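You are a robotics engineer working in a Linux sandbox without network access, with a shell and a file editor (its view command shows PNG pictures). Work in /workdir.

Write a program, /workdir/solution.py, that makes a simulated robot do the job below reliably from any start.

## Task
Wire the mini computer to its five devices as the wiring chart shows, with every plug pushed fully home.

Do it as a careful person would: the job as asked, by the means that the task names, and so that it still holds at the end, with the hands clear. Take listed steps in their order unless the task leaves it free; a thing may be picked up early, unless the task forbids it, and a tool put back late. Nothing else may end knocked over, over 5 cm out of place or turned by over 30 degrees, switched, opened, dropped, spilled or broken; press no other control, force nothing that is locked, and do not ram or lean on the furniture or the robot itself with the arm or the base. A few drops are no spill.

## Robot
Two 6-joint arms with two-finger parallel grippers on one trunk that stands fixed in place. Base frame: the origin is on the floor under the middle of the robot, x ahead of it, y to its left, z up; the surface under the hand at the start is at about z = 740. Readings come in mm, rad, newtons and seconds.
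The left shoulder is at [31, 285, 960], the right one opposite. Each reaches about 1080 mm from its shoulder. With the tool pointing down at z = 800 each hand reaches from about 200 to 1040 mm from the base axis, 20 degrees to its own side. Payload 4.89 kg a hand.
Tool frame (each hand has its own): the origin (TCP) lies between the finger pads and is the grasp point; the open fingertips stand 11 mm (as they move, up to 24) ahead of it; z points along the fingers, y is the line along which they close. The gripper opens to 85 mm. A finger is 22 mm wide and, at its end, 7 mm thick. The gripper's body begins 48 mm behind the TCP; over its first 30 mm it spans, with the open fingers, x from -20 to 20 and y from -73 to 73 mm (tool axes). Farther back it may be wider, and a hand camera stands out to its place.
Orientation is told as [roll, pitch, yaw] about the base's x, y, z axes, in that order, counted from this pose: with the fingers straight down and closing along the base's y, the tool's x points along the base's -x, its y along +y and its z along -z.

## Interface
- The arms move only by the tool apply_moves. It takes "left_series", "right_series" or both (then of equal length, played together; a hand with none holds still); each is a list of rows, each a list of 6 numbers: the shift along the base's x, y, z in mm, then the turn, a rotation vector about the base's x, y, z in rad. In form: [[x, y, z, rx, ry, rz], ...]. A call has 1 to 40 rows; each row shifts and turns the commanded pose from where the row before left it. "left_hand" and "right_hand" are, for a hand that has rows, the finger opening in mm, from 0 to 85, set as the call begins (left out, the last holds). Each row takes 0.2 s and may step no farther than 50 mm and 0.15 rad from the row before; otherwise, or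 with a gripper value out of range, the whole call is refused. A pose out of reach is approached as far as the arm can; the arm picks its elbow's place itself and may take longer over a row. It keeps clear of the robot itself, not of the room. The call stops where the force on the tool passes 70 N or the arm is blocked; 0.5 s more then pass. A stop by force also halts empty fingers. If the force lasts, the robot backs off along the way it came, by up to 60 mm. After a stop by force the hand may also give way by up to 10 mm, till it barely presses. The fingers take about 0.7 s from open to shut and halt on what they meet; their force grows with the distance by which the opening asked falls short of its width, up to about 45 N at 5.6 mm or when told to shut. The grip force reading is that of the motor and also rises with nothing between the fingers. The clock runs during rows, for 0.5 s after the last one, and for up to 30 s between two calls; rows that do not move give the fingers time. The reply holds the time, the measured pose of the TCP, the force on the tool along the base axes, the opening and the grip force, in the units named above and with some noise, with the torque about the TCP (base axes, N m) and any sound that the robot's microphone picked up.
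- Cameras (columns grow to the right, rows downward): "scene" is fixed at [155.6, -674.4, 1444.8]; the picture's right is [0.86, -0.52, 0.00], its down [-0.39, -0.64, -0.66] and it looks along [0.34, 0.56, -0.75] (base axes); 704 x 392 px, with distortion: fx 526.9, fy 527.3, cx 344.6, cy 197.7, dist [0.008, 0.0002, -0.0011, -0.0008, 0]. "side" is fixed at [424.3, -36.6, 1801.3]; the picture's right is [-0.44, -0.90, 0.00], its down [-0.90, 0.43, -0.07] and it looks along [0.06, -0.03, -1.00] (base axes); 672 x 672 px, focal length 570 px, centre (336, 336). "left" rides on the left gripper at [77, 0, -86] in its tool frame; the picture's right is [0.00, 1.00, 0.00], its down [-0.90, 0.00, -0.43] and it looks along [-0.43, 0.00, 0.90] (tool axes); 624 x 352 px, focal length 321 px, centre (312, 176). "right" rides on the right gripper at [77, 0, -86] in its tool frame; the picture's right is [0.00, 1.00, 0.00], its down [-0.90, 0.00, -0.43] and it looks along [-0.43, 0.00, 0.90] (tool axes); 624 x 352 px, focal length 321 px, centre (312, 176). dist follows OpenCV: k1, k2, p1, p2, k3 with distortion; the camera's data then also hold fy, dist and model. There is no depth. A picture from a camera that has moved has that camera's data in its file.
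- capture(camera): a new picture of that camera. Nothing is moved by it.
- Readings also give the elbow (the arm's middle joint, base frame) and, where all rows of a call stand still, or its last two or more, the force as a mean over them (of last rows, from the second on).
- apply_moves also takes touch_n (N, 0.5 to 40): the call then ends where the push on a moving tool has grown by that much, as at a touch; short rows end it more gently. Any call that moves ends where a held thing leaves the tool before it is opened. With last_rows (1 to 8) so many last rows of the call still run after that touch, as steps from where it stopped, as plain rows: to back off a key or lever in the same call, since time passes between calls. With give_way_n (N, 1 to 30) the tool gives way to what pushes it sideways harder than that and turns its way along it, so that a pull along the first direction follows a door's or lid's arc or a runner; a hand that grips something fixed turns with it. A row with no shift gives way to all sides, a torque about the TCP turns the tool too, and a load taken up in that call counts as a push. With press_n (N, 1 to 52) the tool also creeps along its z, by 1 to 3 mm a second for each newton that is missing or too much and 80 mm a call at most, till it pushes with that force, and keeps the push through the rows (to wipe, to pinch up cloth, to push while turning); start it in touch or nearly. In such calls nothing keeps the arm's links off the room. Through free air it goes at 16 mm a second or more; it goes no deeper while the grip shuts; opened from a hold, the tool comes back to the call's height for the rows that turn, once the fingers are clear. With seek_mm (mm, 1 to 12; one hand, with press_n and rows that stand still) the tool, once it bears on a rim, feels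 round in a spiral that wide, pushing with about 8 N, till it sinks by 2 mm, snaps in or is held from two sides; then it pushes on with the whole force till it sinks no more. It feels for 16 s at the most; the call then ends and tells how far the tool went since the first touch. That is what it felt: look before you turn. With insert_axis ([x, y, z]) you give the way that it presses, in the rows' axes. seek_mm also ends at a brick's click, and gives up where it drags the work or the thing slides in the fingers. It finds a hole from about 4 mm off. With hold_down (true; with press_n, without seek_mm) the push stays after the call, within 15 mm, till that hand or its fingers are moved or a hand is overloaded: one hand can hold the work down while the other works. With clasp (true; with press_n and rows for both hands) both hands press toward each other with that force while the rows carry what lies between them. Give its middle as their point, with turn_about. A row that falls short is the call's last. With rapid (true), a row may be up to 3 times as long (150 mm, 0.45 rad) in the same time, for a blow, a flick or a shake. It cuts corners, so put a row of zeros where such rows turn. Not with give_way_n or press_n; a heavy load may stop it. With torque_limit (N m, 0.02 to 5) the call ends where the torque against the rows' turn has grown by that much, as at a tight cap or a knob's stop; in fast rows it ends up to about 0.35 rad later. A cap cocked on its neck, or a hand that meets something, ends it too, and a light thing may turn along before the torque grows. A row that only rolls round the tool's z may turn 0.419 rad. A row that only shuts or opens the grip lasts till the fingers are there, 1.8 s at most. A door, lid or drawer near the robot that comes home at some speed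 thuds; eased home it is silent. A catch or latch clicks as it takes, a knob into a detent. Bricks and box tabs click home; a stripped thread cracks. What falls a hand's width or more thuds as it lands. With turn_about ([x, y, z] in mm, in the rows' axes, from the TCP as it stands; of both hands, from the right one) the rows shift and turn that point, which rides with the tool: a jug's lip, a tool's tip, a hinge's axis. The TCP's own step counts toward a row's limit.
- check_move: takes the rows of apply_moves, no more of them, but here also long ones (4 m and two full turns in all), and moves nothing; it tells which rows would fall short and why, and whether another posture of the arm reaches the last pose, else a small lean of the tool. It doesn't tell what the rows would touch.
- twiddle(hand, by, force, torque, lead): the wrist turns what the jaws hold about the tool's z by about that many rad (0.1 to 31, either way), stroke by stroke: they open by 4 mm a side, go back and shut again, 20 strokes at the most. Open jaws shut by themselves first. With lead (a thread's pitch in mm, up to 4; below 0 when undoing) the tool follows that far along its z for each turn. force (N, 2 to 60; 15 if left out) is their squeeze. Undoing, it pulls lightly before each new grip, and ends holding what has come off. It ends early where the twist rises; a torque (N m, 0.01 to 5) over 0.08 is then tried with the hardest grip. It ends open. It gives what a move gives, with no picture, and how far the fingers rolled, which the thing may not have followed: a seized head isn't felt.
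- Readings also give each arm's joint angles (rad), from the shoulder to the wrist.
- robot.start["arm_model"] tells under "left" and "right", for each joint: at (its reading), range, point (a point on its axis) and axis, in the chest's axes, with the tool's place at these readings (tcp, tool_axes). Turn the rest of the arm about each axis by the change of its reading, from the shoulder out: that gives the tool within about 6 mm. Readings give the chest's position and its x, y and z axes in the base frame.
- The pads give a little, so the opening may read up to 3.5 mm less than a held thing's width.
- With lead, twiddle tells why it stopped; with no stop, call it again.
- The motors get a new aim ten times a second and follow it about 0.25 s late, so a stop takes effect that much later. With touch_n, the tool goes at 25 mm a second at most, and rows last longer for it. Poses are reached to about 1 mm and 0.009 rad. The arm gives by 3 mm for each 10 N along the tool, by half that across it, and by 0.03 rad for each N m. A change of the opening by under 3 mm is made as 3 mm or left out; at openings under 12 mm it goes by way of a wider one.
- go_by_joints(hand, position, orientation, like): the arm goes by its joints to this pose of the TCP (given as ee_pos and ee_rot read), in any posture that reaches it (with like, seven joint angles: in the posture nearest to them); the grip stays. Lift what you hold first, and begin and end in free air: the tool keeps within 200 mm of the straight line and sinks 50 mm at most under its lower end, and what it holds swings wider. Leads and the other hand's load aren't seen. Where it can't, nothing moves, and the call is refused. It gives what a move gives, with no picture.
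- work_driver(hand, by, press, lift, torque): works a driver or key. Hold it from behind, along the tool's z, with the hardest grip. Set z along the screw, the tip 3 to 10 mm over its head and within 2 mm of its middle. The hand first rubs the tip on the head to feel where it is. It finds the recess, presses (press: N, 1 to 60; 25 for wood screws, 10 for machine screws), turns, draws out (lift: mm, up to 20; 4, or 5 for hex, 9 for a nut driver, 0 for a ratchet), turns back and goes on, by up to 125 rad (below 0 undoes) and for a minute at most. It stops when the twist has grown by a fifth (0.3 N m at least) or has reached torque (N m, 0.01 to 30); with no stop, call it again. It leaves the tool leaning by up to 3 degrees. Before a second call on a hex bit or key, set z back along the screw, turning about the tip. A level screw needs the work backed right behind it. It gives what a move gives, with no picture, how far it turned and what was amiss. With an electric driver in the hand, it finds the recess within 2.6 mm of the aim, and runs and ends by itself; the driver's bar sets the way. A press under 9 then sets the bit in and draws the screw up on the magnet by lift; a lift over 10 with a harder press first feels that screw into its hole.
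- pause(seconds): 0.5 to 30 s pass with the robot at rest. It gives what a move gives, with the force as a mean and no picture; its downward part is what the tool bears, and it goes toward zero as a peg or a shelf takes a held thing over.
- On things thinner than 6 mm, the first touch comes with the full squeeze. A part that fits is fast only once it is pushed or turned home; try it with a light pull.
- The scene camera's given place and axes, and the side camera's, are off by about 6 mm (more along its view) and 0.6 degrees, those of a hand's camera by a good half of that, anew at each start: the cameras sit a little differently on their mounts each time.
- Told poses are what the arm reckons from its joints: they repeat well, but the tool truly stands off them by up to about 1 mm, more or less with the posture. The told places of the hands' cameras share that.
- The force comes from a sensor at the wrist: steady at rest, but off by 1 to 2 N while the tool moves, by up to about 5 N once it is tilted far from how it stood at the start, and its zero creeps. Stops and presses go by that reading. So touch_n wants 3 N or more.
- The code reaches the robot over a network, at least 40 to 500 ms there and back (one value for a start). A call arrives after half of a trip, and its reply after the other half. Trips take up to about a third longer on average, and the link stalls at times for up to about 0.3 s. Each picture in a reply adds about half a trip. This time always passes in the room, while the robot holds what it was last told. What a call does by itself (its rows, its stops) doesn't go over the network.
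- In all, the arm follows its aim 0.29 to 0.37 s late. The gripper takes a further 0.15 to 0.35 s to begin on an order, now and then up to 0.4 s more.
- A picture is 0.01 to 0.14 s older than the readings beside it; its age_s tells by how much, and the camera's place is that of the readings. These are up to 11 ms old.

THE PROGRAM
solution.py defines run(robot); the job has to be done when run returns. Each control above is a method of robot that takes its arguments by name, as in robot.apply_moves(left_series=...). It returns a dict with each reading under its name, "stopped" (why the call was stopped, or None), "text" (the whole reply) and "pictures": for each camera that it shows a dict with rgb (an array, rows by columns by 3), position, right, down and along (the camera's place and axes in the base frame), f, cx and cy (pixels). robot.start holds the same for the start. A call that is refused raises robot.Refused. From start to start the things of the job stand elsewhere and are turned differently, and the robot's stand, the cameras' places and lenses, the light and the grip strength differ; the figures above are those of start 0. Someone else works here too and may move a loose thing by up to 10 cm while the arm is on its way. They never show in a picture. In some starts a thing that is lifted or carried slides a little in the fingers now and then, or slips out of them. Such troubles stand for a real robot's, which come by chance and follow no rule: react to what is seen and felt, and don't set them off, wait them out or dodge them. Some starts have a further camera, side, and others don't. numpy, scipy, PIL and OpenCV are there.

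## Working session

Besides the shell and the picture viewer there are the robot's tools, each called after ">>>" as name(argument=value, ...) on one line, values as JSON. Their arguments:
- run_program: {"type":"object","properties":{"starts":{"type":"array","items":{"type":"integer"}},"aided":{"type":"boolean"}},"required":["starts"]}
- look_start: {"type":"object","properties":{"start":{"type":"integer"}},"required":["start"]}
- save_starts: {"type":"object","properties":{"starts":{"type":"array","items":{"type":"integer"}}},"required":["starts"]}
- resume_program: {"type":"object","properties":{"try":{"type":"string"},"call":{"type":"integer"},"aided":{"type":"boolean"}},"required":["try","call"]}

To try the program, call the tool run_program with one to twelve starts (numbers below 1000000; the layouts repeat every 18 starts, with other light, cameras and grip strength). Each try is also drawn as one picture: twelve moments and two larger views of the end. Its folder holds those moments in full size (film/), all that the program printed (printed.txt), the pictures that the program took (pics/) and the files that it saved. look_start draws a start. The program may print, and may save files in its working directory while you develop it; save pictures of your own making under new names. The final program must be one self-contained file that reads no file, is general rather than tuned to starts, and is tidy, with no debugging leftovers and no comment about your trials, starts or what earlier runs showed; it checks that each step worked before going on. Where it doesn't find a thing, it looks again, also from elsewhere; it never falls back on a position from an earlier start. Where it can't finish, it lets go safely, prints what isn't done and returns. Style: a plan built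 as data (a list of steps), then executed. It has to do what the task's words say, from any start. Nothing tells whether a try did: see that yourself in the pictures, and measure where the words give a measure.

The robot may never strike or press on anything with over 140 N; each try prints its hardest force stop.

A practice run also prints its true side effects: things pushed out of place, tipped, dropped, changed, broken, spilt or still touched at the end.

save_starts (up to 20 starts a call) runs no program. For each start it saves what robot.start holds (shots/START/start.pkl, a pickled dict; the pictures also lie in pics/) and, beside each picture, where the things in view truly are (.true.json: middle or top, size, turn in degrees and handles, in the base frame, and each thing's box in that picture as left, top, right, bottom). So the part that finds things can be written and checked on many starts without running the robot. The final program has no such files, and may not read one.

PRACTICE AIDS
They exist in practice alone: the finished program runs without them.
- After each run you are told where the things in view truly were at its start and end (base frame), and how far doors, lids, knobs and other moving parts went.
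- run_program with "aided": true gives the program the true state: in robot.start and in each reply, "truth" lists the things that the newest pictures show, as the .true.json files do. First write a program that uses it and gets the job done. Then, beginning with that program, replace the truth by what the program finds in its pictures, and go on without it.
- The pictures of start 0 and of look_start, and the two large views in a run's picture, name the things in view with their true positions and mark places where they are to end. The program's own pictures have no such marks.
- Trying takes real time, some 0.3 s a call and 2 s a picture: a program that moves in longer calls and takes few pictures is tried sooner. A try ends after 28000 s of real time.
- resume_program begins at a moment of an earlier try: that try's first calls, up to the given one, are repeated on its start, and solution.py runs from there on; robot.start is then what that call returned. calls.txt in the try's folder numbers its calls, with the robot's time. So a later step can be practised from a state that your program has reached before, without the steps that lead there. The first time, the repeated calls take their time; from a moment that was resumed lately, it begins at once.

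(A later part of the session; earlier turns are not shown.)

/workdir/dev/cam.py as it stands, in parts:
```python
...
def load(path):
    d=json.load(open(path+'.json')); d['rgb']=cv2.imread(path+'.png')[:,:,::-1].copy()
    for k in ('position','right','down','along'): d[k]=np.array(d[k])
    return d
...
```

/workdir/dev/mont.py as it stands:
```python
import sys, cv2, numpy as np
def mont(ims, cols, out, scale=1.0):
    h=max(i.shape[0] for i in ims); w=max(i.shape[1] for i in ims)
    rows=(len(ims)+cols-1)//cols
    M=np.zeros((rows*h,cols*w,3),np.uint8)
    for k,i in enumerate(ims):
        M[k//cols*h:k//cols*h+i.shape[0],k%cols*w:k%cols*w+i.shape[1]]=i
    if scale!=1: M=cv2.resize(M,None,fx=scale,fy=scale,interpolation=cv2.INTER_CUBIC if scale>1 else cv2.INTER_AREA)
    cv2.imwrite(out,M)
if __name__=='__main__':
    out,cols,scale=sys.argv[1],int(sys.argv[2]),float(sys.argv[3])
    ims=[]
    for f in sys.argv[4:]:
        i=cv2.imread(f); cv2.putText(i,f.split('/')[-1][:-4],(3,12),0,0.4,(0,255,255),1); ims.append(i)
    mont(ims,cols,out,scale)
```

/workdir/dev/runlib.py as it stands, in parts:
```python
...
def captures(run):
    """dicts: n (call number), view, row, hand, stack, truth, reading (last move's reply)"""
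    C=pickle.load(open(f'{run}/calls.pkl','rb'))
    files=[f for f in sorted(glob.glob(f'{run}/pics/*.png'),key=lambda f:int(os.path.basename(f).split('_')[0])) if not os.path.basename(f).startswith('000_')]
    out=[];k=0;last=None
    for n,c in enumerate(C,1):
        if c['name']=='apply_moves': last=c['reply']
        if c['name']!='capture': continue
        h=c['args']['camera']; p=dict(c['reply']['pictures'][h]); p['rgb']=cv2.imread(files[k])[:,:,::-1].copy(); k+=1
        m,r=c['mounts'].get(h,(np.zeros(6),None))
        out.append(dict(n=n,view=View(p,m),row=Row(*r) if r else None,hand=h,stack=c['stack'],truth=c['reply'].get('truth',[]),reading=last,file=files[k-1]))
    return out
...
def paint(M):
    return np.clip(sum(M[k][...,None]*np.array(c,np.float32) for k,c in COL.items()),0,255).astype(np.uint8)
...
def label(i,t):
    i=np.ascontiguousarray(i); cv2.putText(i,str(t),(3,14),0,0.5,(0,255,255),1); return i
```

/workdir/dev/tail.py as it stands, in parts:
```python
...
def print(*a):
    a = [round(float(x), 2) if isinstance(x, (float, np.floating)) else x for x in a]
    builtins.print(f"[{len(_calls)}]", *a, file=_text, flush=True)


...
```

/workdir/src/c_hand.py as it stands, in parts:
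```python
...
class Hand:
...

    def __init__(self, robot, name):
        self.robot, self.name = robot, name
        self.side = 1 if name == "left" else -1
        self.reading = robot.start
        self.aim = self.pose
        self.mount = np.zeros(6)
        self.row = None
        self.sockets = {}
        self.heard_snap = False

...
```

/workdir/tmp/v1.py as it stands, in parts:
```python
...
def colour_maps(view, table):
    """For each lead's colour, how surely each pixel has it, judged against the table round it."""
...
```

```bash
cd /workdir && cat > dev/show.py <<'E'
exec(open('/workdir/dev/runlib.py').read())
# usage: show.py cols scale run:n[,n..][:m] ...   (m = add colour maps, c = crop)
cols,scale=int(sys.argv[1]),float(sys.argv[2]); ims=[]
for a in sys.argv[3:]:
    p=a.split(':'); run=glob.glob(f'/workdir/runs/{p[0].replace("/","_start")}')[0]; cs=captures(run); fl=p[2] if len(p)>2 else ''
    for part in p[1].split(','):
        if '-' in part:
            lo,hi=map(int,part.split('-')); sel=[c for c in cs if lo<=c['n']<=hi and ('s' not in fl or c['stack'][1]=='__init__') and ('i' not in fl or c['stack'][1]=='inspect')]
        else: sel=[min(cs,key=lambda c:abs(c['n']-int(part)))]
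        for c in sel:
            v=c['view']; im=[v.picture['rgb'][:,:,::-1]]
            if 'm' in fl: im.append(paint(colour_maps(v,c['row'].table)))
            for i in im:
                if 'c' in fl: i=i[20:260,192:432]
                ims.append(label(i[::-1,::-1].copy(),f"{p[0]}:{c['n']}"))
mont(ims,cols,'/workdir/tmp/m.png',scale)
E
python3 dev/show.py 6 1.25 010/2:76:mc 010/5:111:mc 010/11:111:mc 010/4:238,252:mc 010/8:100,125,145:mc 010/17:165,200,218:mc 010/5:248:mc
```

```text
(no output)
```

View /workdir/tmp/m.png

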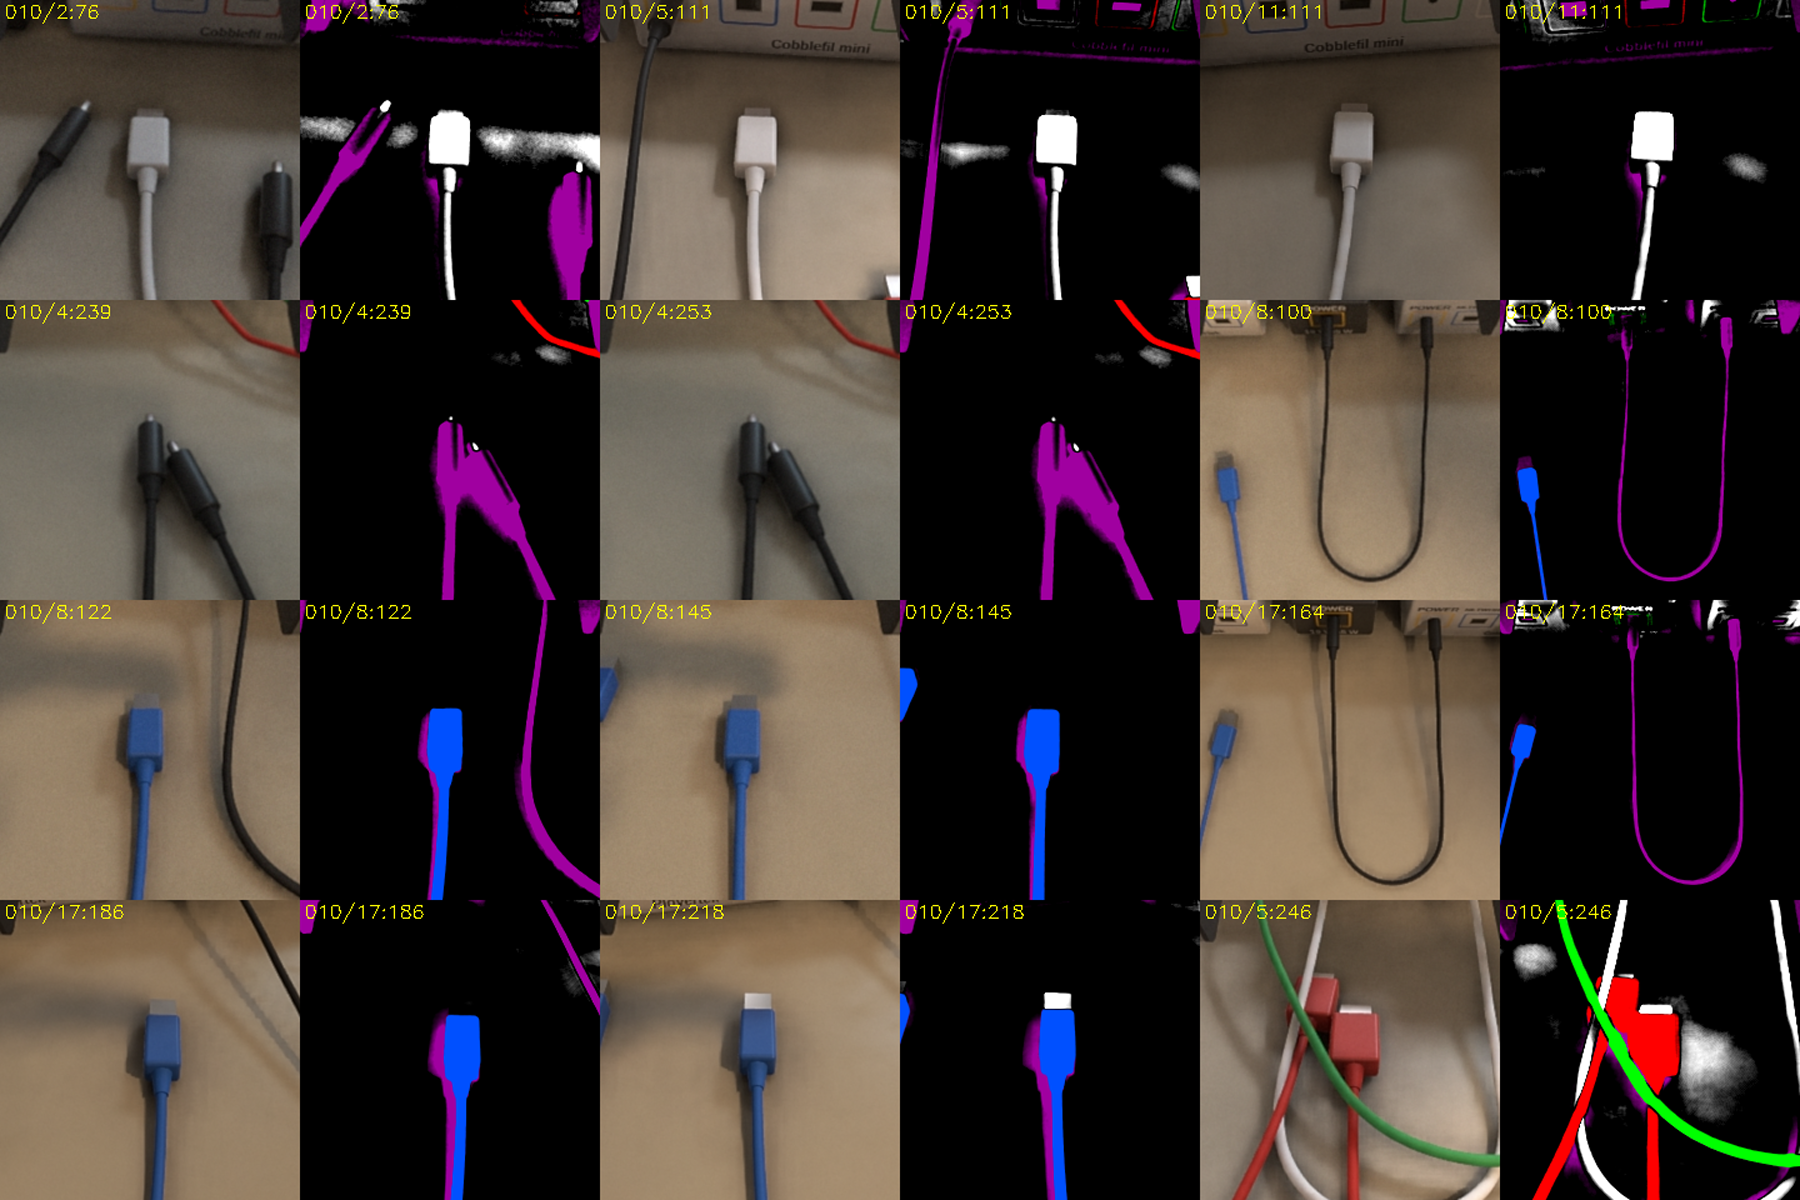

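```bash
cd /workdir && python3 dev/show.py 4 0.76 010/5:56,91,148,197,215,226,244,262,312,330 010/9:56,90,108,125,183,220,270,284 010/17:312,334,352,370,396,418
```

```text
(no output)
```

View /workdir/tmp/m.png

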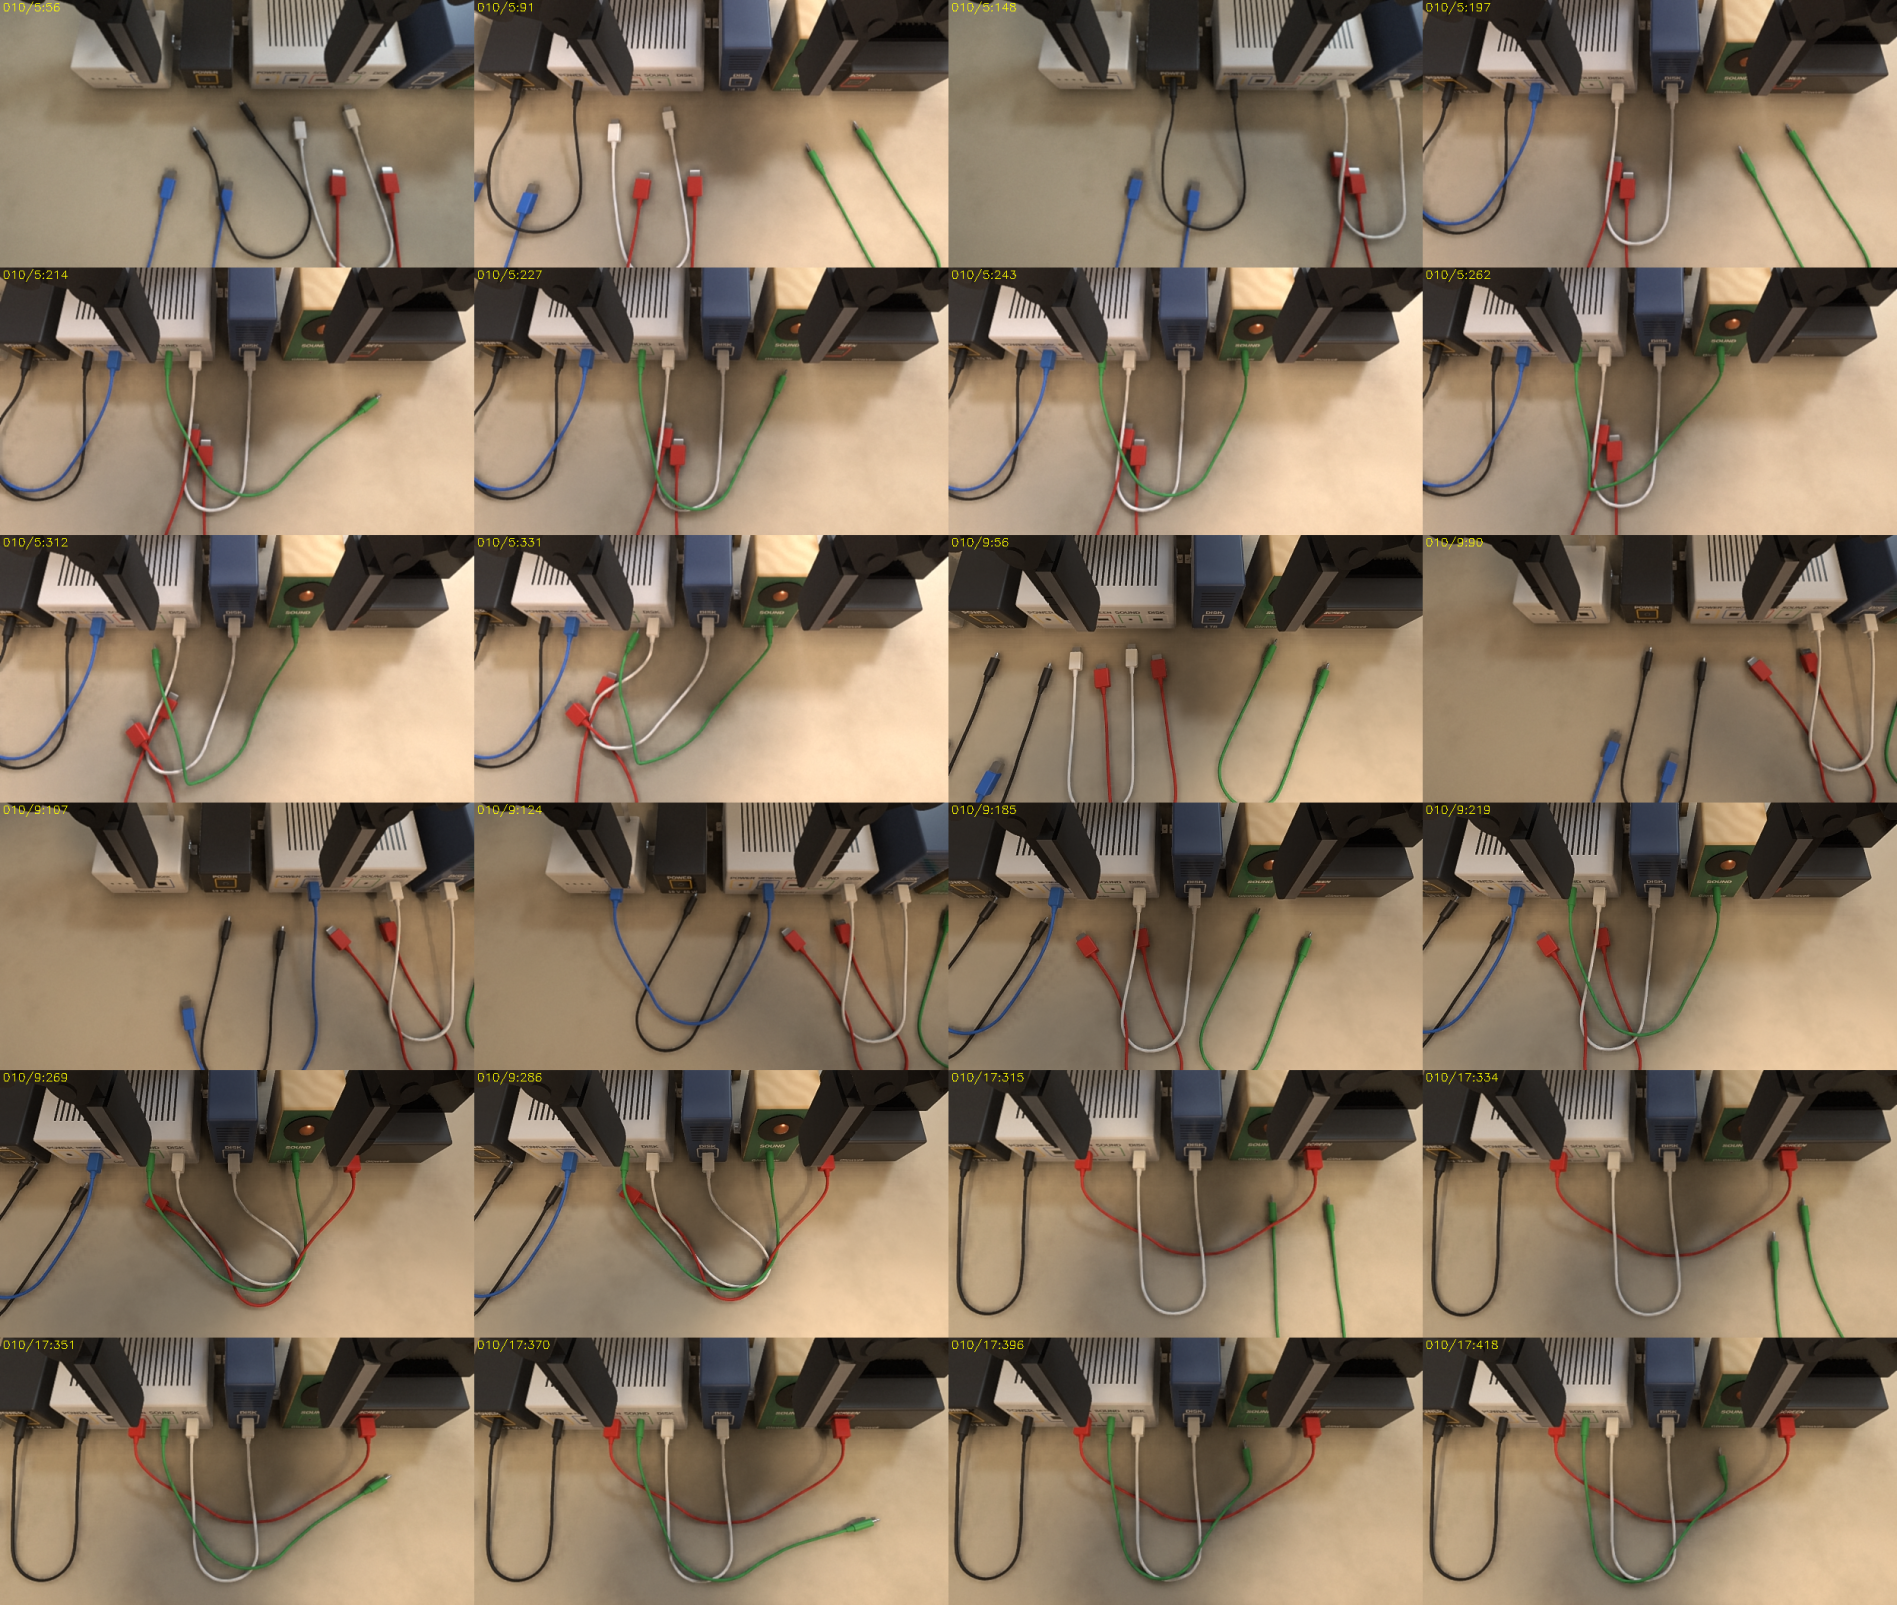

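```bash
cd /workdir && grep -B3 -A3 "  seek" runs/010_start*/log.txt | grep -E "true-bel|touch|seek|press|setback" | sed 's/runs.010_start//; s/.log.txt//; s/stopped in row.*measured one/SANK/' | cut -c1-150; python3 - <<'E'
exec(open('/workdir/dev/runlib.py').read())
import re
for s in (1,2,4,5,7,8,9,11,13,16,17):
    t=open(f'runs/010_start{s}/log.txt').read()
    for l in t.splitlines():
        if ' left [' in l or ' right [' in l:
            v=[np.array([float(x) for x in m.replace(',',' ').split()]) for m in re.findall(r'\[([-\d\. ,]+)\]',l)][2:]
            print(s,l.split()[1],[ (x-np.array([round((x[0]-4)/50)*50+4,round(x[1]/5)*5,774])).round(1).tolist() for x in v])
for s,n in ((7,217),(8,96),(13,123),(5,308),(5,223),(11,380),(13,262)):
    C=pickle.load(open(f'runs/010_start{s}/calls.pkl','rb'))
    for c in C[n-2:n]:
        if c['name']=='apply_moves':
            h='left' if 'left_series' in c['args'] else 'right'; r=c['reply']
            print(s,n,c['stack'][3:5],r[h+'_ee_pos'],r[h+'_ee_rot'],r[h+'_force'],len(c['args'][h+'_series']),r['text'].split('chest axes')[1][55:400])
E
python3 dev/show.py 3 1 010/14:20-34 010/17:383,386
```

```text
1-[105]    touch 0.69 14N 0.69 False
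1-[107]       true-believed [1.1 0.9 0.3] yaw 0.0 tilt 90 open 20.7
1-[108]       stop: press<insert stopped in row 7 (right hand): it sank and bears again, or is held from two sides; the commanded pose is now t
1:[108]    seek 5.24 SANK [ 3.1 -1.9 -1.2  1.2 -2.4  1.2]
1-[110]    press 28 9.63 True
1-[200]    touch 0.57 14N 0.47 False
1-[202]       true-believed [0.3 0.3 0.2] yaw 0.0 tilt 90 open 15.2
1-[203]       stop: press<insert stopped in row 7 (left hand): it sank and bears again, or is held from two sides; the commanded pose is now th
1:[203]    seek 8.43 SANK [ 4.   0.1 -1.3  0.  -1.4 -1. ]
1-[205]    press 28 13.46 True
11-[216]    touch 1.2 14N 1.2 False
11-[218]       true-believed [ 0.  -0.8  0.9] yaw -1.0 tilt 90 open 14.8
11-[219]       stop: press<insert stopped in row 7 (left hand): it sank and bears again, or is held from two sides; the commanded pose is now th
11:[219]    seek 9.58 SANK [ 2.8 -1.1 -0.7 -0.2 -1.6 -0.1]
11-[221]    press 28 14.29 True
13-[172]    touch 0.01 14N 0.13 False
13-[174]       true-believed [-0.5  0.1 -0.2] yaw 0.0 tilt 90 open 21.2
13-[175]       stop: press<insert stopped in row 7 (right hand): it sank and bears again, or is held from two sides; the commanded pose is now t
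13:[175]    seek 5.17 SANK [ 2.6 -1.2 -1.9  1.6 -3.   0.2]
13-[177]    press 28 9.2 True
17-[119]    touch 0.73 14N 0.81 False
17-[121]       true-believed [ 0.  -0.3 -0.1] yaw 0.0 tilt 90 open 20.8
17-[122]       stop: press<insert stopped in row 7 (right hand): it sank and bears again, or is held from two sides; the commanded pose is now t
17:[122]    seek 4.86 SANK [ 2.9 -0.6 -1.5  1.1 -3.1  1.2]
17-[124]    press 28 9.73 True
17-[379]       true-believed [ 0.1 -0.3  0.5] yaw -1.0 tilt 90 open 10.9
17-[381]    touch 0.01 14N 0.02 False
17-[383]       true-believed [-0.1 -0.6  0.6] yaw -1.0 tilt 91 open 10.9
17:[384]    seek 1.46 None [12.3 -1.8 -7.9 -0.3 -0.2 -0.3]
17-[386]    press 28 2.03 False
17-[387]    press 40 6.49 False
17-[388]    press 52 21.34 False
2-[185]    touch 0.41 14N 0.46 False
2-[187]       true-believed [-1.4  1.1 -0.3] yaw 0.0 tilt 90 open 14.8
2-[188]       stop: press<insert stopped in row 7 (left hand): it sank and bears again, or is held from two sides; the commanded pose is now th
2:[188]    seek 8.72 SANK [ 3.6 -1.3 -0.5 -0.  -1.8  0.1]
2-[190]    press 28 13.56 True
7-[100]    touch 0.99 14N 1.02 False
7-[102]       true-believed [-0.6 -0.8 -0.4] yaw 0.0 tilt 90 open 14.7
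7-[103]       stop: press<insert stopped in row 7 (left hand): it sank and bears again, or is held from two sides; the commanded pose is now th
7:[103]    seek 9.85 SANK [ 2.4 -0.2 -1.2  0.3 -1.9  0.1]
7-[105]    press 28 14.18 True
8-[82]       true-believed [-0.9 -0.5 -0.3] yaw -1.0 tilt 90 open 11.6
8-[84]    touch 0.38 14N 0.36 False
8-[86]       true-believed [-1.6  0.2  0.3] yaw -1.0 tilt 90 open 11.6
8:[87]    seek 7.11 None [ 2.1 -2.   0.9  0.9 -1.9  0. ]
8-[89]    press 28 11.81 True
1 left [[0.6, -0.8, 0.1], [1.3, -0.7, -0.3], [0.7, -0.8, 0.1]]
1 right [[0.9, -1.4, 0.0], [0.2, -1.5, -0.1], [0.8, -1.6, -0.1], [0.0, -1.4, 0.0]]
2 left [[1.4, -1.8, 0.6], [2.1, -1.7, 0.5], [2.2, -1.4, 0.6]]
2 right [[1.2, 0.7, 0.1], [1.4, 0.7, 0.1], [1.8, 0.5, -0.5], [1.3, 0.7, -0.2]]
4 left [[1.3, 0.3, -0.2], [1.0, 0.3, 0.0], [0.9, 0.3, 0.0]]
4 right [[0.3, -0.2, 0.1], [-0.1, -0.2, 0.3], [0.0, -0.4, 0.4], [0.6, -0.1, 0.0]]
5 left [[0.1, -0.5, -0.4], [0.2, -0.5, -0.4], [-0.1, -0.6, -0.1]]
5 right [[0.7, 0.0, 0.1], [0.9, 0.0, -0.2], [1.1, -0.1, 0.0], [1.3, -0.1, -0.4]]
7 left [[1.2, 0.3, 0.0], [1.3, 0.2, -0.4], [1.0, 0.3, -0.3]]
7 right [[0.8, -0.6, -0.5], [0.7, -0.6, -0.6], [1.1, -0.7, -0.5], [1.1, -0.7, -0.8]]
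8 left [[2.0, -0.6, -0.2], [2.4, -0.8, -0.3], [2.4, -0.6, -0.3]]
8 right [[0.5, -1.1, -0.7], [-0.2, -0.8, -0.4], [0.5, -1.0, -0.7], [-0.2, -0.7, -0.3]]
9 left [[0.5, 0.7, -0.4], [0.6, 0.7, -0.8], [0.0, 0.7, -0.4]]
9 right [[1.2, -0.3, 0.0], [1.0, -0.3, -0.1], [1.6, -0.2, -0.3], [1.0, -0.3, 0.0]]
11 left [[0.3, -0.4, -0.8], [0.3, -0.7, -0.6], [-0.1, -0.7, -0.3]]
11 right [[0.8, 0.3, 0.1], [1.2, 0.5, -0.2], [1.5, 0.5, -0.1], [1.8, 0.3, -0.5]]
13 left [[1.1, -0.3, -0.8], [1.2, -0.4, -0.8], [1.1, -0.4, -0.6]]
13 right [[0.9, -0.4, 0.0], [0.9, -0.7, -0.4], [1.3, -0.6, -0.3], [0.8, -0.8, -0.2]]
16 left [[0.2, -1.0, -0.1], [-0.2, -0.8, 0.1], [0.0, -1.0, -0.1]]
16 right [[0.7, -0.1, 0.0], [0.6, -0.1, 0.0], [0.8, -0.2, 0.2], [1.1, -0.1, -0.2]]
17 left [[1.0, 0.6, -0.1], [0.8, 0.5, 0.1], [0.9, 0.5, 0.0]]
17 right [[0.8, 0.5, -0.2], [0.8, 0.5, -0.3], [1.1, 0.5, -0.3], [1.3, 0.4, -0.5]]
7 217 ['travel', 'inspect'] [469.1, -330.4, 826.0] [0.004, -0.356, -0.611] [0.7, -1.2, -0.3] 9 
8 96 ['travel', 'inspect'] [403.0, 246.9, 823.7] [0.005, -0.353, 0.215] [-0.1, -0.8, -0.6] 9 
13 123 ['travel', 'inspect'] [407.6, -265.9, 826.9] [0.002, -0.353, -1.011] [-0.3, 0.1, 1.1] 12 
5 308 ['travel', 'inspect'] [413.5, -68.1, 823.7] [0.002, -0.345, -0.485] [0.4, -0.8, -0.2] 9 
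5 223 ['carry', 'insert'] [502.9, -258.9, 800.6] [0.002, -0.351, 0.003] [0.9, -0.9, -1.5] 18 
5 223 ['insert', 'insert'] [503.2, -258.7, 769.5] [0.002, -0.351, 0.003] [0.4, -1.0, -0.4] 8 
11 380 ['carry', 'insert'] [501.8, -207.2, 800.2] [0.003, -0.347, 0.003] [-0.4, 0.6, 0.0] 22 
11 380 ['insert', 'insert'] [501.7, -207.4, 769.7] [0.003, -0.346, 0.003] [-0.3, 0.3, 0.2] 8 topped in row 8 (right hand): the force on the tool changed by as much as was asked; the commanded pose now lies on the row's line, as far along as the tool got
13 262 ['carry', 'insert'] [506.6, 256.0, 798.0] [0.007, -0.362, -0.005] [0.6, 0.8, -0.2] 19 
13 262 ['insert', 'insert'] [506.6, 255.9, 768.2] [0.007, -0.362, -0.005] [0.3, 0.7, 0.3] 8 
```

View /workdir/tmp/m.png

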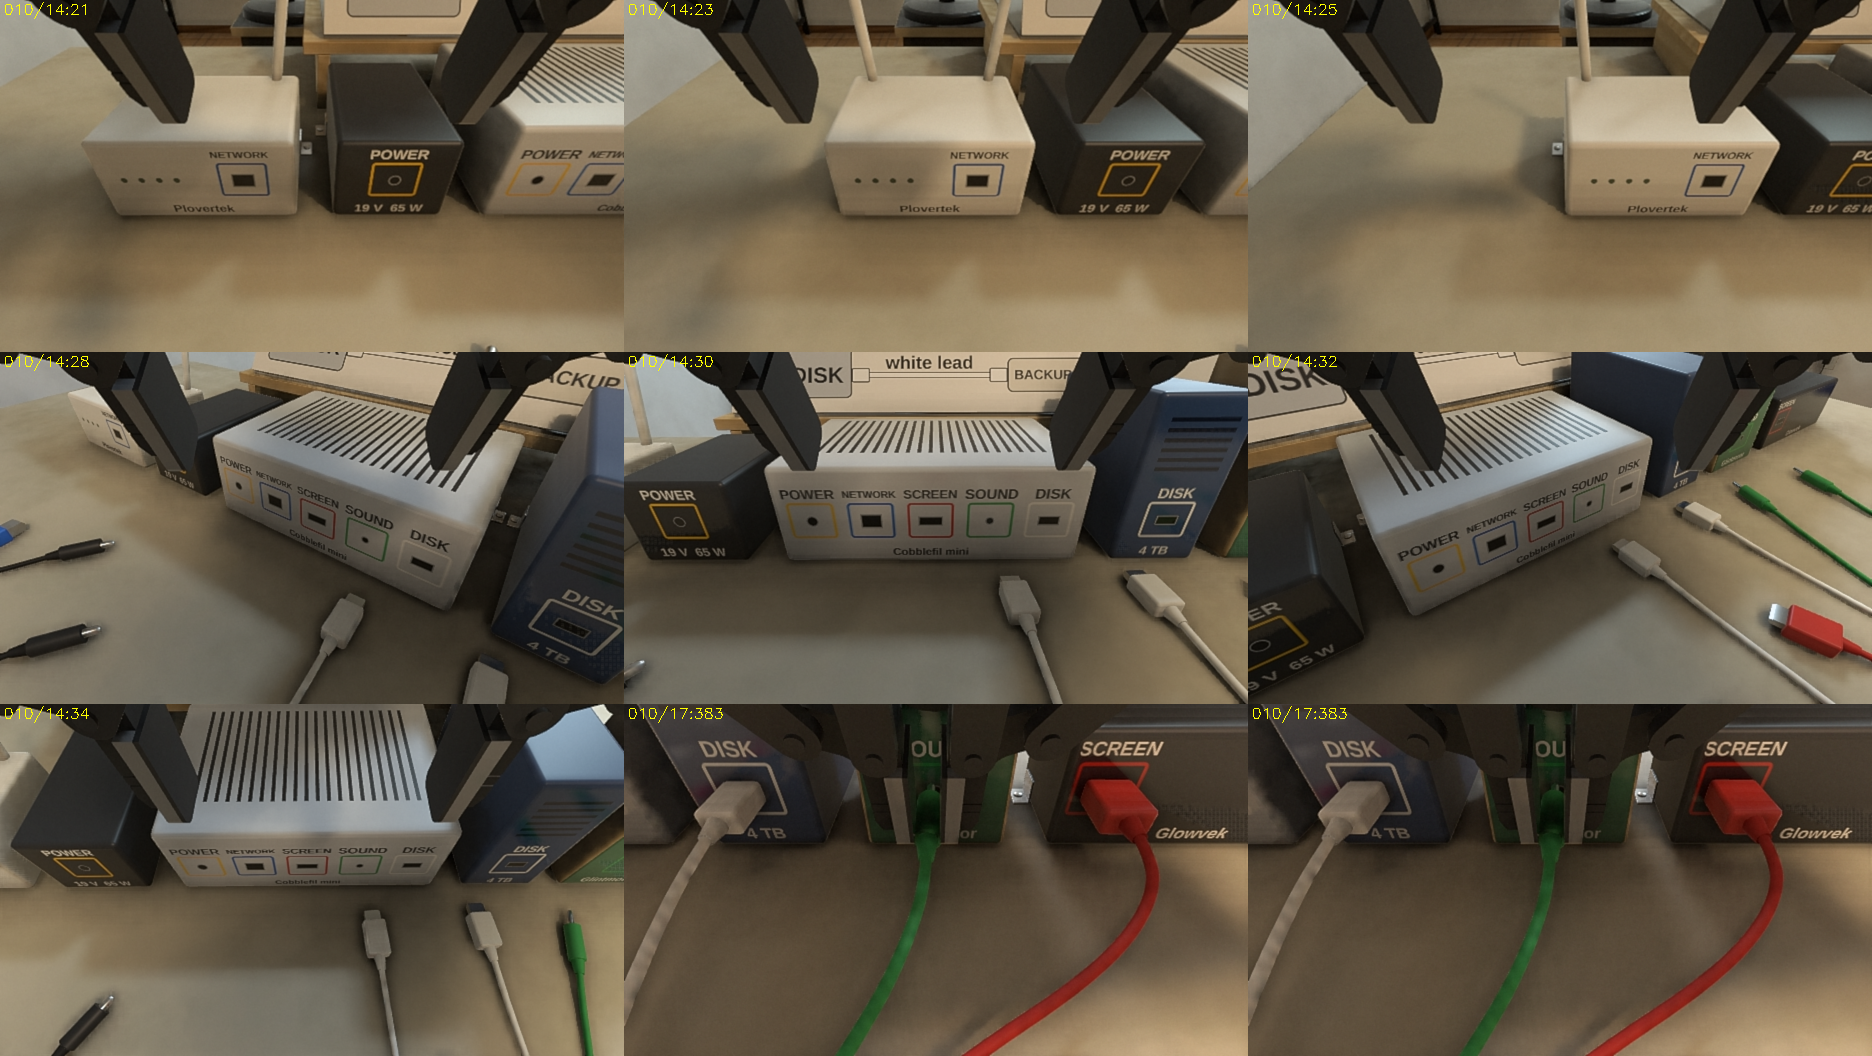

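```bash
cd /workdir && ls -la . src dev runs && cat dev/build.sh && cat src/a_head.py
```

```text
.:
total 80
drwxr-xr-x 10 agent agent  4096 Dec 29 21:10 .
drwxr-xr-x 22 root  root   4096 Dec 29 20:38 ..
drwxr-xr-x  2 agent agent  4096 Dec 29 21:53 __pycache__
drwxr-xr-x  2 agent agent  4096 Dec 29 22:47 dev
drwxr-xr-x  2 agent agent  4096 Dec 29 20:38 pics
drwxr-xr-x 27 agent agent  4096 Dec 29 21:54 runs
drwxr-xr-x 20 agent agent  4096 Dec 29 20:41 shots
-rw-r--r--  1 agent agent 40232 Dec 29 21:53 solution.py
drwxr-xr-x  2 agent agent  4096 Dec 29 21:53 src
drwxr-xr-x  3 agent agent  4096 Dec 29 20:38 start0
drwxr-xr-x  2 agent agent  4096 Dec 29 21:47 tmp

dev:
total 40
drwxr-xr-x  2 agent agent 4096 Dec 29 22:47 .
drwxr-xr-x 10 agent agent 4096 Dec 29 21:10 ..
-rw-r--r--  1 agent agent 1636 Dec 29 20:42 base.py
-rwxr-xr-x  1 agent agent  293 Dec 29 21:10 build.sh
-rw-r--r--  1 agent agent 1269 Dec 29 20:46 cam.py
-rw-r--r--  1 agent agent  716 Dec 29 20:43 mont.py
-rw-r--r--  1 agent agent 1631 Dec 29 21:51 runlib.py
-rw-r--r--  1 agent agent  978 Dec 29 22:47 show.py
-rw-r--r--  1 agent agent 3094 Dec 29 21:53 tail.py
-rw-r--r--  1 agent agent 1471 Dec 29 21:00 testplug.py

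runs:
total 108
drwxr-xr-x 27 agent agent 4096 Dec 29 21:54 .
drwxr-xr-x 10 agent agent 4096 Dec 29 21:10 ..
drwxr-xr-x  4 agent agent 4096 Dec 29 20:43 002_start0
drwxr-xr-x  4 agent agent 4096 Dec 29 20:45 003_start0
drwxr-xr-x  4 agent agent 4096 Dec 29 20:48 004_start0
drwxr-xr-x  4 agent agent 4096 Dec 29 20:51 005_start0
drwxr-xr-x  4 agent agent 4096 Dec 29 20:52 006_start0
drwxr-xr-x  4 agent agent 4096 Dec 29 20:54 007_start18
drwxr-xr-x  4 agent agent 4096 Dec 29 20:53 007_start19
drwxr-xr-x  4 agent agent 4096 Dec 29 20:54 007_start20
drwxr-xr-x  4 agent agent 4096 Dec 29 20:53 007_start21
drwxr-xr-x  4 agent agent 4096 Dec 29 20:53 007_start22
drwxr-xr-x  4 agent agent 4096 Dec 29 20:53 007_start23
drwxr-xr-x  4 agent agent 4096 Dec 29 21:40 008_start0
drwxr-xr-x  4 agent agent 4096 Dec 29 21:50 009_start0
drwxr-xr-x  4 agent agent 4096 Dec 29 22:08 010_start1
drwxr-xr-x  4 agent agent 4096 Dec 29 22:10 010_start11
drwxr-xr-x  4 agent agent 4096 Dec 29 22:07 010_start13
drwxr-xr-x  4 agent agent 4096 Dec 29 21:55 010_start14
drwxr-xr-x  4 agent agent 4096 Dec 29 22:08 010_start16
drwxr-xr-x  4 agent agent 4096 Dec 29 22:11 010_start17
drwxr-xr-x  4 agent agent 4096 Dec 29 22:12 010_start2
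drwxr-xr-x  4 agent agent 4096 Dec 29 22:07 010_start4
drwxr-xr-x  4 agent agent 4096 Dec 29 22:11 010_start5
drwxr-xr-x  4 agent agent 4096 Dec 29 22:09 010_start7
drwxr-xr-x  4 agent agent 4096 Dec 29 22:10 010_start8
drwxr-xr-x  4 agent agent 4096 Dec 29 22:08 010_start9

src:
total 64
drwxr-xr-x  2 agent agent  4096 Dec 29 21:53 .
drwxr-xr-x 10 agent agent  4096 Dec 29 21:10 ..
-rw-r--r--  1 agent agent  8306 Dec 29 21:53 a_head.py
-rw-r--r--  1 agent agent  4341 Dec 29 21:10 b_plugs.py
-rw-r--r--  1 agent agent  1570 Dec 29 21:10 c2_survey.py
-rw-r--r--  1 agent agent  4680 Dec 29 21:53 c_hand.py
-rw-r--r--  1 agent agent  5773 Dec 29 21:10 d_row.py
-rw-r--r--  1 agent agent 12468 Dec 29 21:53 e_wire.py
#!/bin/bash
cd /workdir
cat src/a_head.py src/b_plugs.py src/c_hand.py src/c2_survey.py src/d_row.py src/e_wire.py > solution.py
[ -f src/f_plan.py ] && cat src/f_plan.py >> solution.py
[ "$1" != final ] && cat dev/tail.py >> solution.py
python3 -m py_compile solution.py && wc -l solution.py
"""Wire the mini computer to its five devices.

Lengths are in mm, angles in rad, forces in N; places are in the base frame.
The hand cameras find the sockets and are calibrated on them. Then the plan's
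steps are carried out: each finds a plug, picks it up and pushes it home.
"""
from collections import deque
from dataclasses import dataclass
from itertools import combinations, permutations

import cv2
import numpy as np
from scipy.optimize import least_squares
from scipy.spatial.transform import Rotation

deg = np.radians
UP = np.array([0.0, 0.0, 1.0])


# ---------------------------------------------------------------- the things

@dataclass(frozen=True)
class Lead:
    """One line of the wiring chart, with the shape of its plugs and sockets."""
    colour: str
    port: str
    device: str
    width: float      # of the plug's body
    height: float
    round: bool
    pin: float        # length of the metal tip
    hole: tuple       # width and height of the socket
    frame: tuple      # colour of the frame printed round both sockets
    case: tuple       # colour of the device's front

    def __repr__(self):
        return self.colour


WHITE_CASE, BLACK_CASE = (225, 225, 222), (48, 48, 50)
CHART = (
    Lead("black", "POWER", "power supply", 12, 12, True, 10, (6.5, 6.5), (235, 170, 45), BLACK_CASE),
    Lead("blue", "NETWORK", "router", 15, 13, False, 13, (13, 9), (55, 100, 185), WHITE_CASE),
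    Lead("red", "SCREEN", "screen", 21, 12, False, 9, (15.3, 5.6), (195, 55, 50), BLACK_CASE),
    Lead("green", "SOUND", "speaker", 11, 11, True, 14, (4.6, 4.6), (55, 155, 75), (62, 115, 68)),
    Lead("white", "DISK", "disk", 17, 11, False, 9, (13.2, 5.6), (250, 250, 250), (48, 64, 108)),
)
COMPUTER = "computer"
PORT_PITCH = 40.0         # the computer's sockets stand in the chart's order, left to right
FRAME = (30.0, 26.0)
SOCKET_HEIGHT = 34.0      # above the table
TABLE_GUESS = 740.0
BODY, RELIEF, CORD = 28.0, 10.0, 4.0   # lengths of a plug's body and strain relief; the cord's thickness
LEAD_LENGTH = 400.0       # of the cord between its plugs


def heading(yaw):
    return np.array([np.cos(yaw), np.sin(yaw), 0.0])


def leftward(yaw):
    return np.array([-np.sin(yaw), np.cos(yaw), 0.0])


def wrap(angle):
    return (angle + np.pi) % (2 * np.pi) - np.pi


# ---------------------------------------------------------------- pictures

class View:
    """A hand camera's picture. mount corrects the camera's told place and turn, in its own axes."""

    def __init__(self, picture, mount=np.zeros(6)):
        self.picture = picture
        told = np.array([picture[k] for k in ("right", "down", "along")], float)
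        self.position = np.array(picture["position"], float) + mount[:3] @ told
        self.axes = Rotation.from_rotvec(mount[3:]).as_matrix() @ told
        self.focal = np.array([picture["f"], picture.get("fy", picture["f"])])
        self.centre = np.array([picture["cx"], picture["cy"]]) - 0.5
        self.size = np.array([picture["rgb"].shape[1], self.centre[1] + 0.15 * self.focal[1]])   # up to the open fingers

    def project(self, points):
        local = (np.asarray(points) - self.position) @ self.axes.T
        return local[..., :2] / np.maximum(local[..., 2:], 1.0) * self.focal + self.centre

    def ray(self, pixel):
        return np.append((np.asarray(pixel) - self.centre) / self.focal, 1.0) @ self.axes

    def sample(self, points, image=None):
        """The picture's values at a grid of points in the room."""
        pixels = self.project(points).astype(np.float32)
        image = self.picture["rgb"] if image is None else image
        return cv2.remap(image, pixels[..., 0], pixels[..., 1], cv2.INTER_LINEAR, borderMode=cv2.BORDER_REPLICATE)

    def shows(self, points, margin=2):
        pixels = self.project(points)
        return np.all((pixels > margin) & (pixels < self.size - margin), axis=-1)


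def logs(rgb):
    """Logarithms of the colours: in these, light and colour cast are only offsets."""
    return np.log(np.asarray(rgb, np.float32) + 8)


def ticks(half, scale):
    count = int(round(half * scale))
    return np.arange(-count, count + 1) / scale


def grid(centre, across, down, half_width, half_height, scale):
    """Points of a flat patch, as rows and columns, at scale points a millimetre."""
    u, v = np.meshgrid(ticks(half_width, scale), ticks(half_height, scale))
    return centre + u[..., None] * across + v[..., None] * down


def peak(score):
    """The highest value of a map and its offset (column, row) from the map's middle, to a part of a cell."""
    row, column = np.unravel_index(np.argmax(score), score.shape)
    offset = []
    for line, at in ((score[row], column), (score[:, column], row)):
        fraction = 0.0
        if 0 < at < len(line) - 1:
            fraction = 0.5 * (line[at + 1] - line[at - 1]) / max(2 * line[at] - line[at - 1] - line[at + 1], 1e-9)
        offset.append(at + fraction - (len(line) - 1) / 2)
    return float(score[row, column]), np.array(offset)


def box_distance(u, v, width, height, radius):
    """Signed distance from the outline of a rounded rectangle."""
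    a, b = np.abs(u) - width / 2 + radius, np.abs(v) - height / 2 + radius
    return np.hypot(np.maximum(a, 0), np.maximum(b, 0)) + np.minimum(np.maximum(a, b), 0) - radius


# ---------------------------------------------------------------- finding the sockets

def port_offset(lead):
    """How far to the left of the computer's middle the lead's socket lies."""
    return ((len(CHART) - 1) / 2 - CHART.index(lead)) * PORT_PITCH


def detail(rgb, scale):
    """What is left of a patch without its shading."""
    image = logs(rgb)
    return image - cv2.GaussianBlur(image, (0, 0), 4 * scale)


def draw_front(case, sockets, scale, blur):
    """How a front with these sockets, given as (lead, offset to the left), looks."""
    fine = 4
    half_width = max(abs(offset) for _, offset in sockets) + FRAME[0] / 2 + 2
    u, v = np.meshgrid(ticks(half_width, fine), ticks(FRAME[1] / 2 + 2, fine))
    image = np.zeros(u.shape + (3,), np.float32) + case
    for lead, offset in sockets:
        image[np.abs(box_distance(u + offset, v, *FRAME, 2.0)) < 0.75] = lead.frame
        hole = box_distance(u + offset, v, *lead.hole, lead.hole[0] / 2 if lead.round else 0.1)
        image[hole < 0.7] = 150
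        image[hole < 0] = 42
    step = int(fine / scale)
    return detail(cv2.GaussianBlur(image, (0, 0), blur * fine)[::step, ::step], scale)


def match_front(view, pattern, centre, yaw, reach, scale):
    """Scores for a pattern lying on the upright plane through centre, within reach (sideways, up) of it."""
    half = (np.array(pattern.shape[1::-1]) - 1) / 2 / scale + reach
    points = grid(centre, -leftward(yaw), -UP, *half, scale)
    score = cv2.matchTemplate(detail(view.sample(points), scale), pattern, cv2.TM_CCOEFF_NORMED)
    seen = cv2.erode(view.shows(points).astype(np.uint8), np.ones(pattern.shape[:2], np.uint8), anchor=(0, 0))
    score, offset = peak(np.nan_to_num(score) * seen[:score.shape[0], :score.shape[1]])
    return score, centre - (leftward(yaw) * offset[0] + UP * offset[1]) / scale


def find_computer(view):
    """Score, middle and heading of the computer's row of sockets, searched at all distances ahead."""
    pattern = draw_front(WHITE_CASE, [(lead, port_offset(lead)) for lead in CHART], 1, 1.2)

    def best(centres, yaws, reach):
        return max((match_front(view, pattern, centre, yaw, reach, 1) + (yaw,) for centre in centres for yaw in yaws),
                   key=lambda found: found[0])

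    below = np.append(view.position[:2], TABLE_GUESS + SOCKET_HEIGHT)
    _, centre, yaw = best([below + [x, 0, 0] for x in range(120, 520, 10)], deg([-24, -16, -8, 0, 8, 16, 24]), (300, 12))
    for step, turn in ((5, deg(3)), (2, deg(1))):
        score, centre, yaw = best([centre + heading(yaw) * step * k for k in range(-3, 4)],
                                  yaw + turn * np.arange(-2, 3), (16, 16))
    return score, centre, yaw


def find_socket(view, lead, device, centre, yaw, reach):
    """Score and place of one socket near centre."""
    scale = 2
    pattern = draw_front(WHITE_CASE if device == COMPUTER else lead.case, [(lead, 0)], scale, 0.7)
    return match_front(view, pattern, centre, yaw, reach, scale)
```

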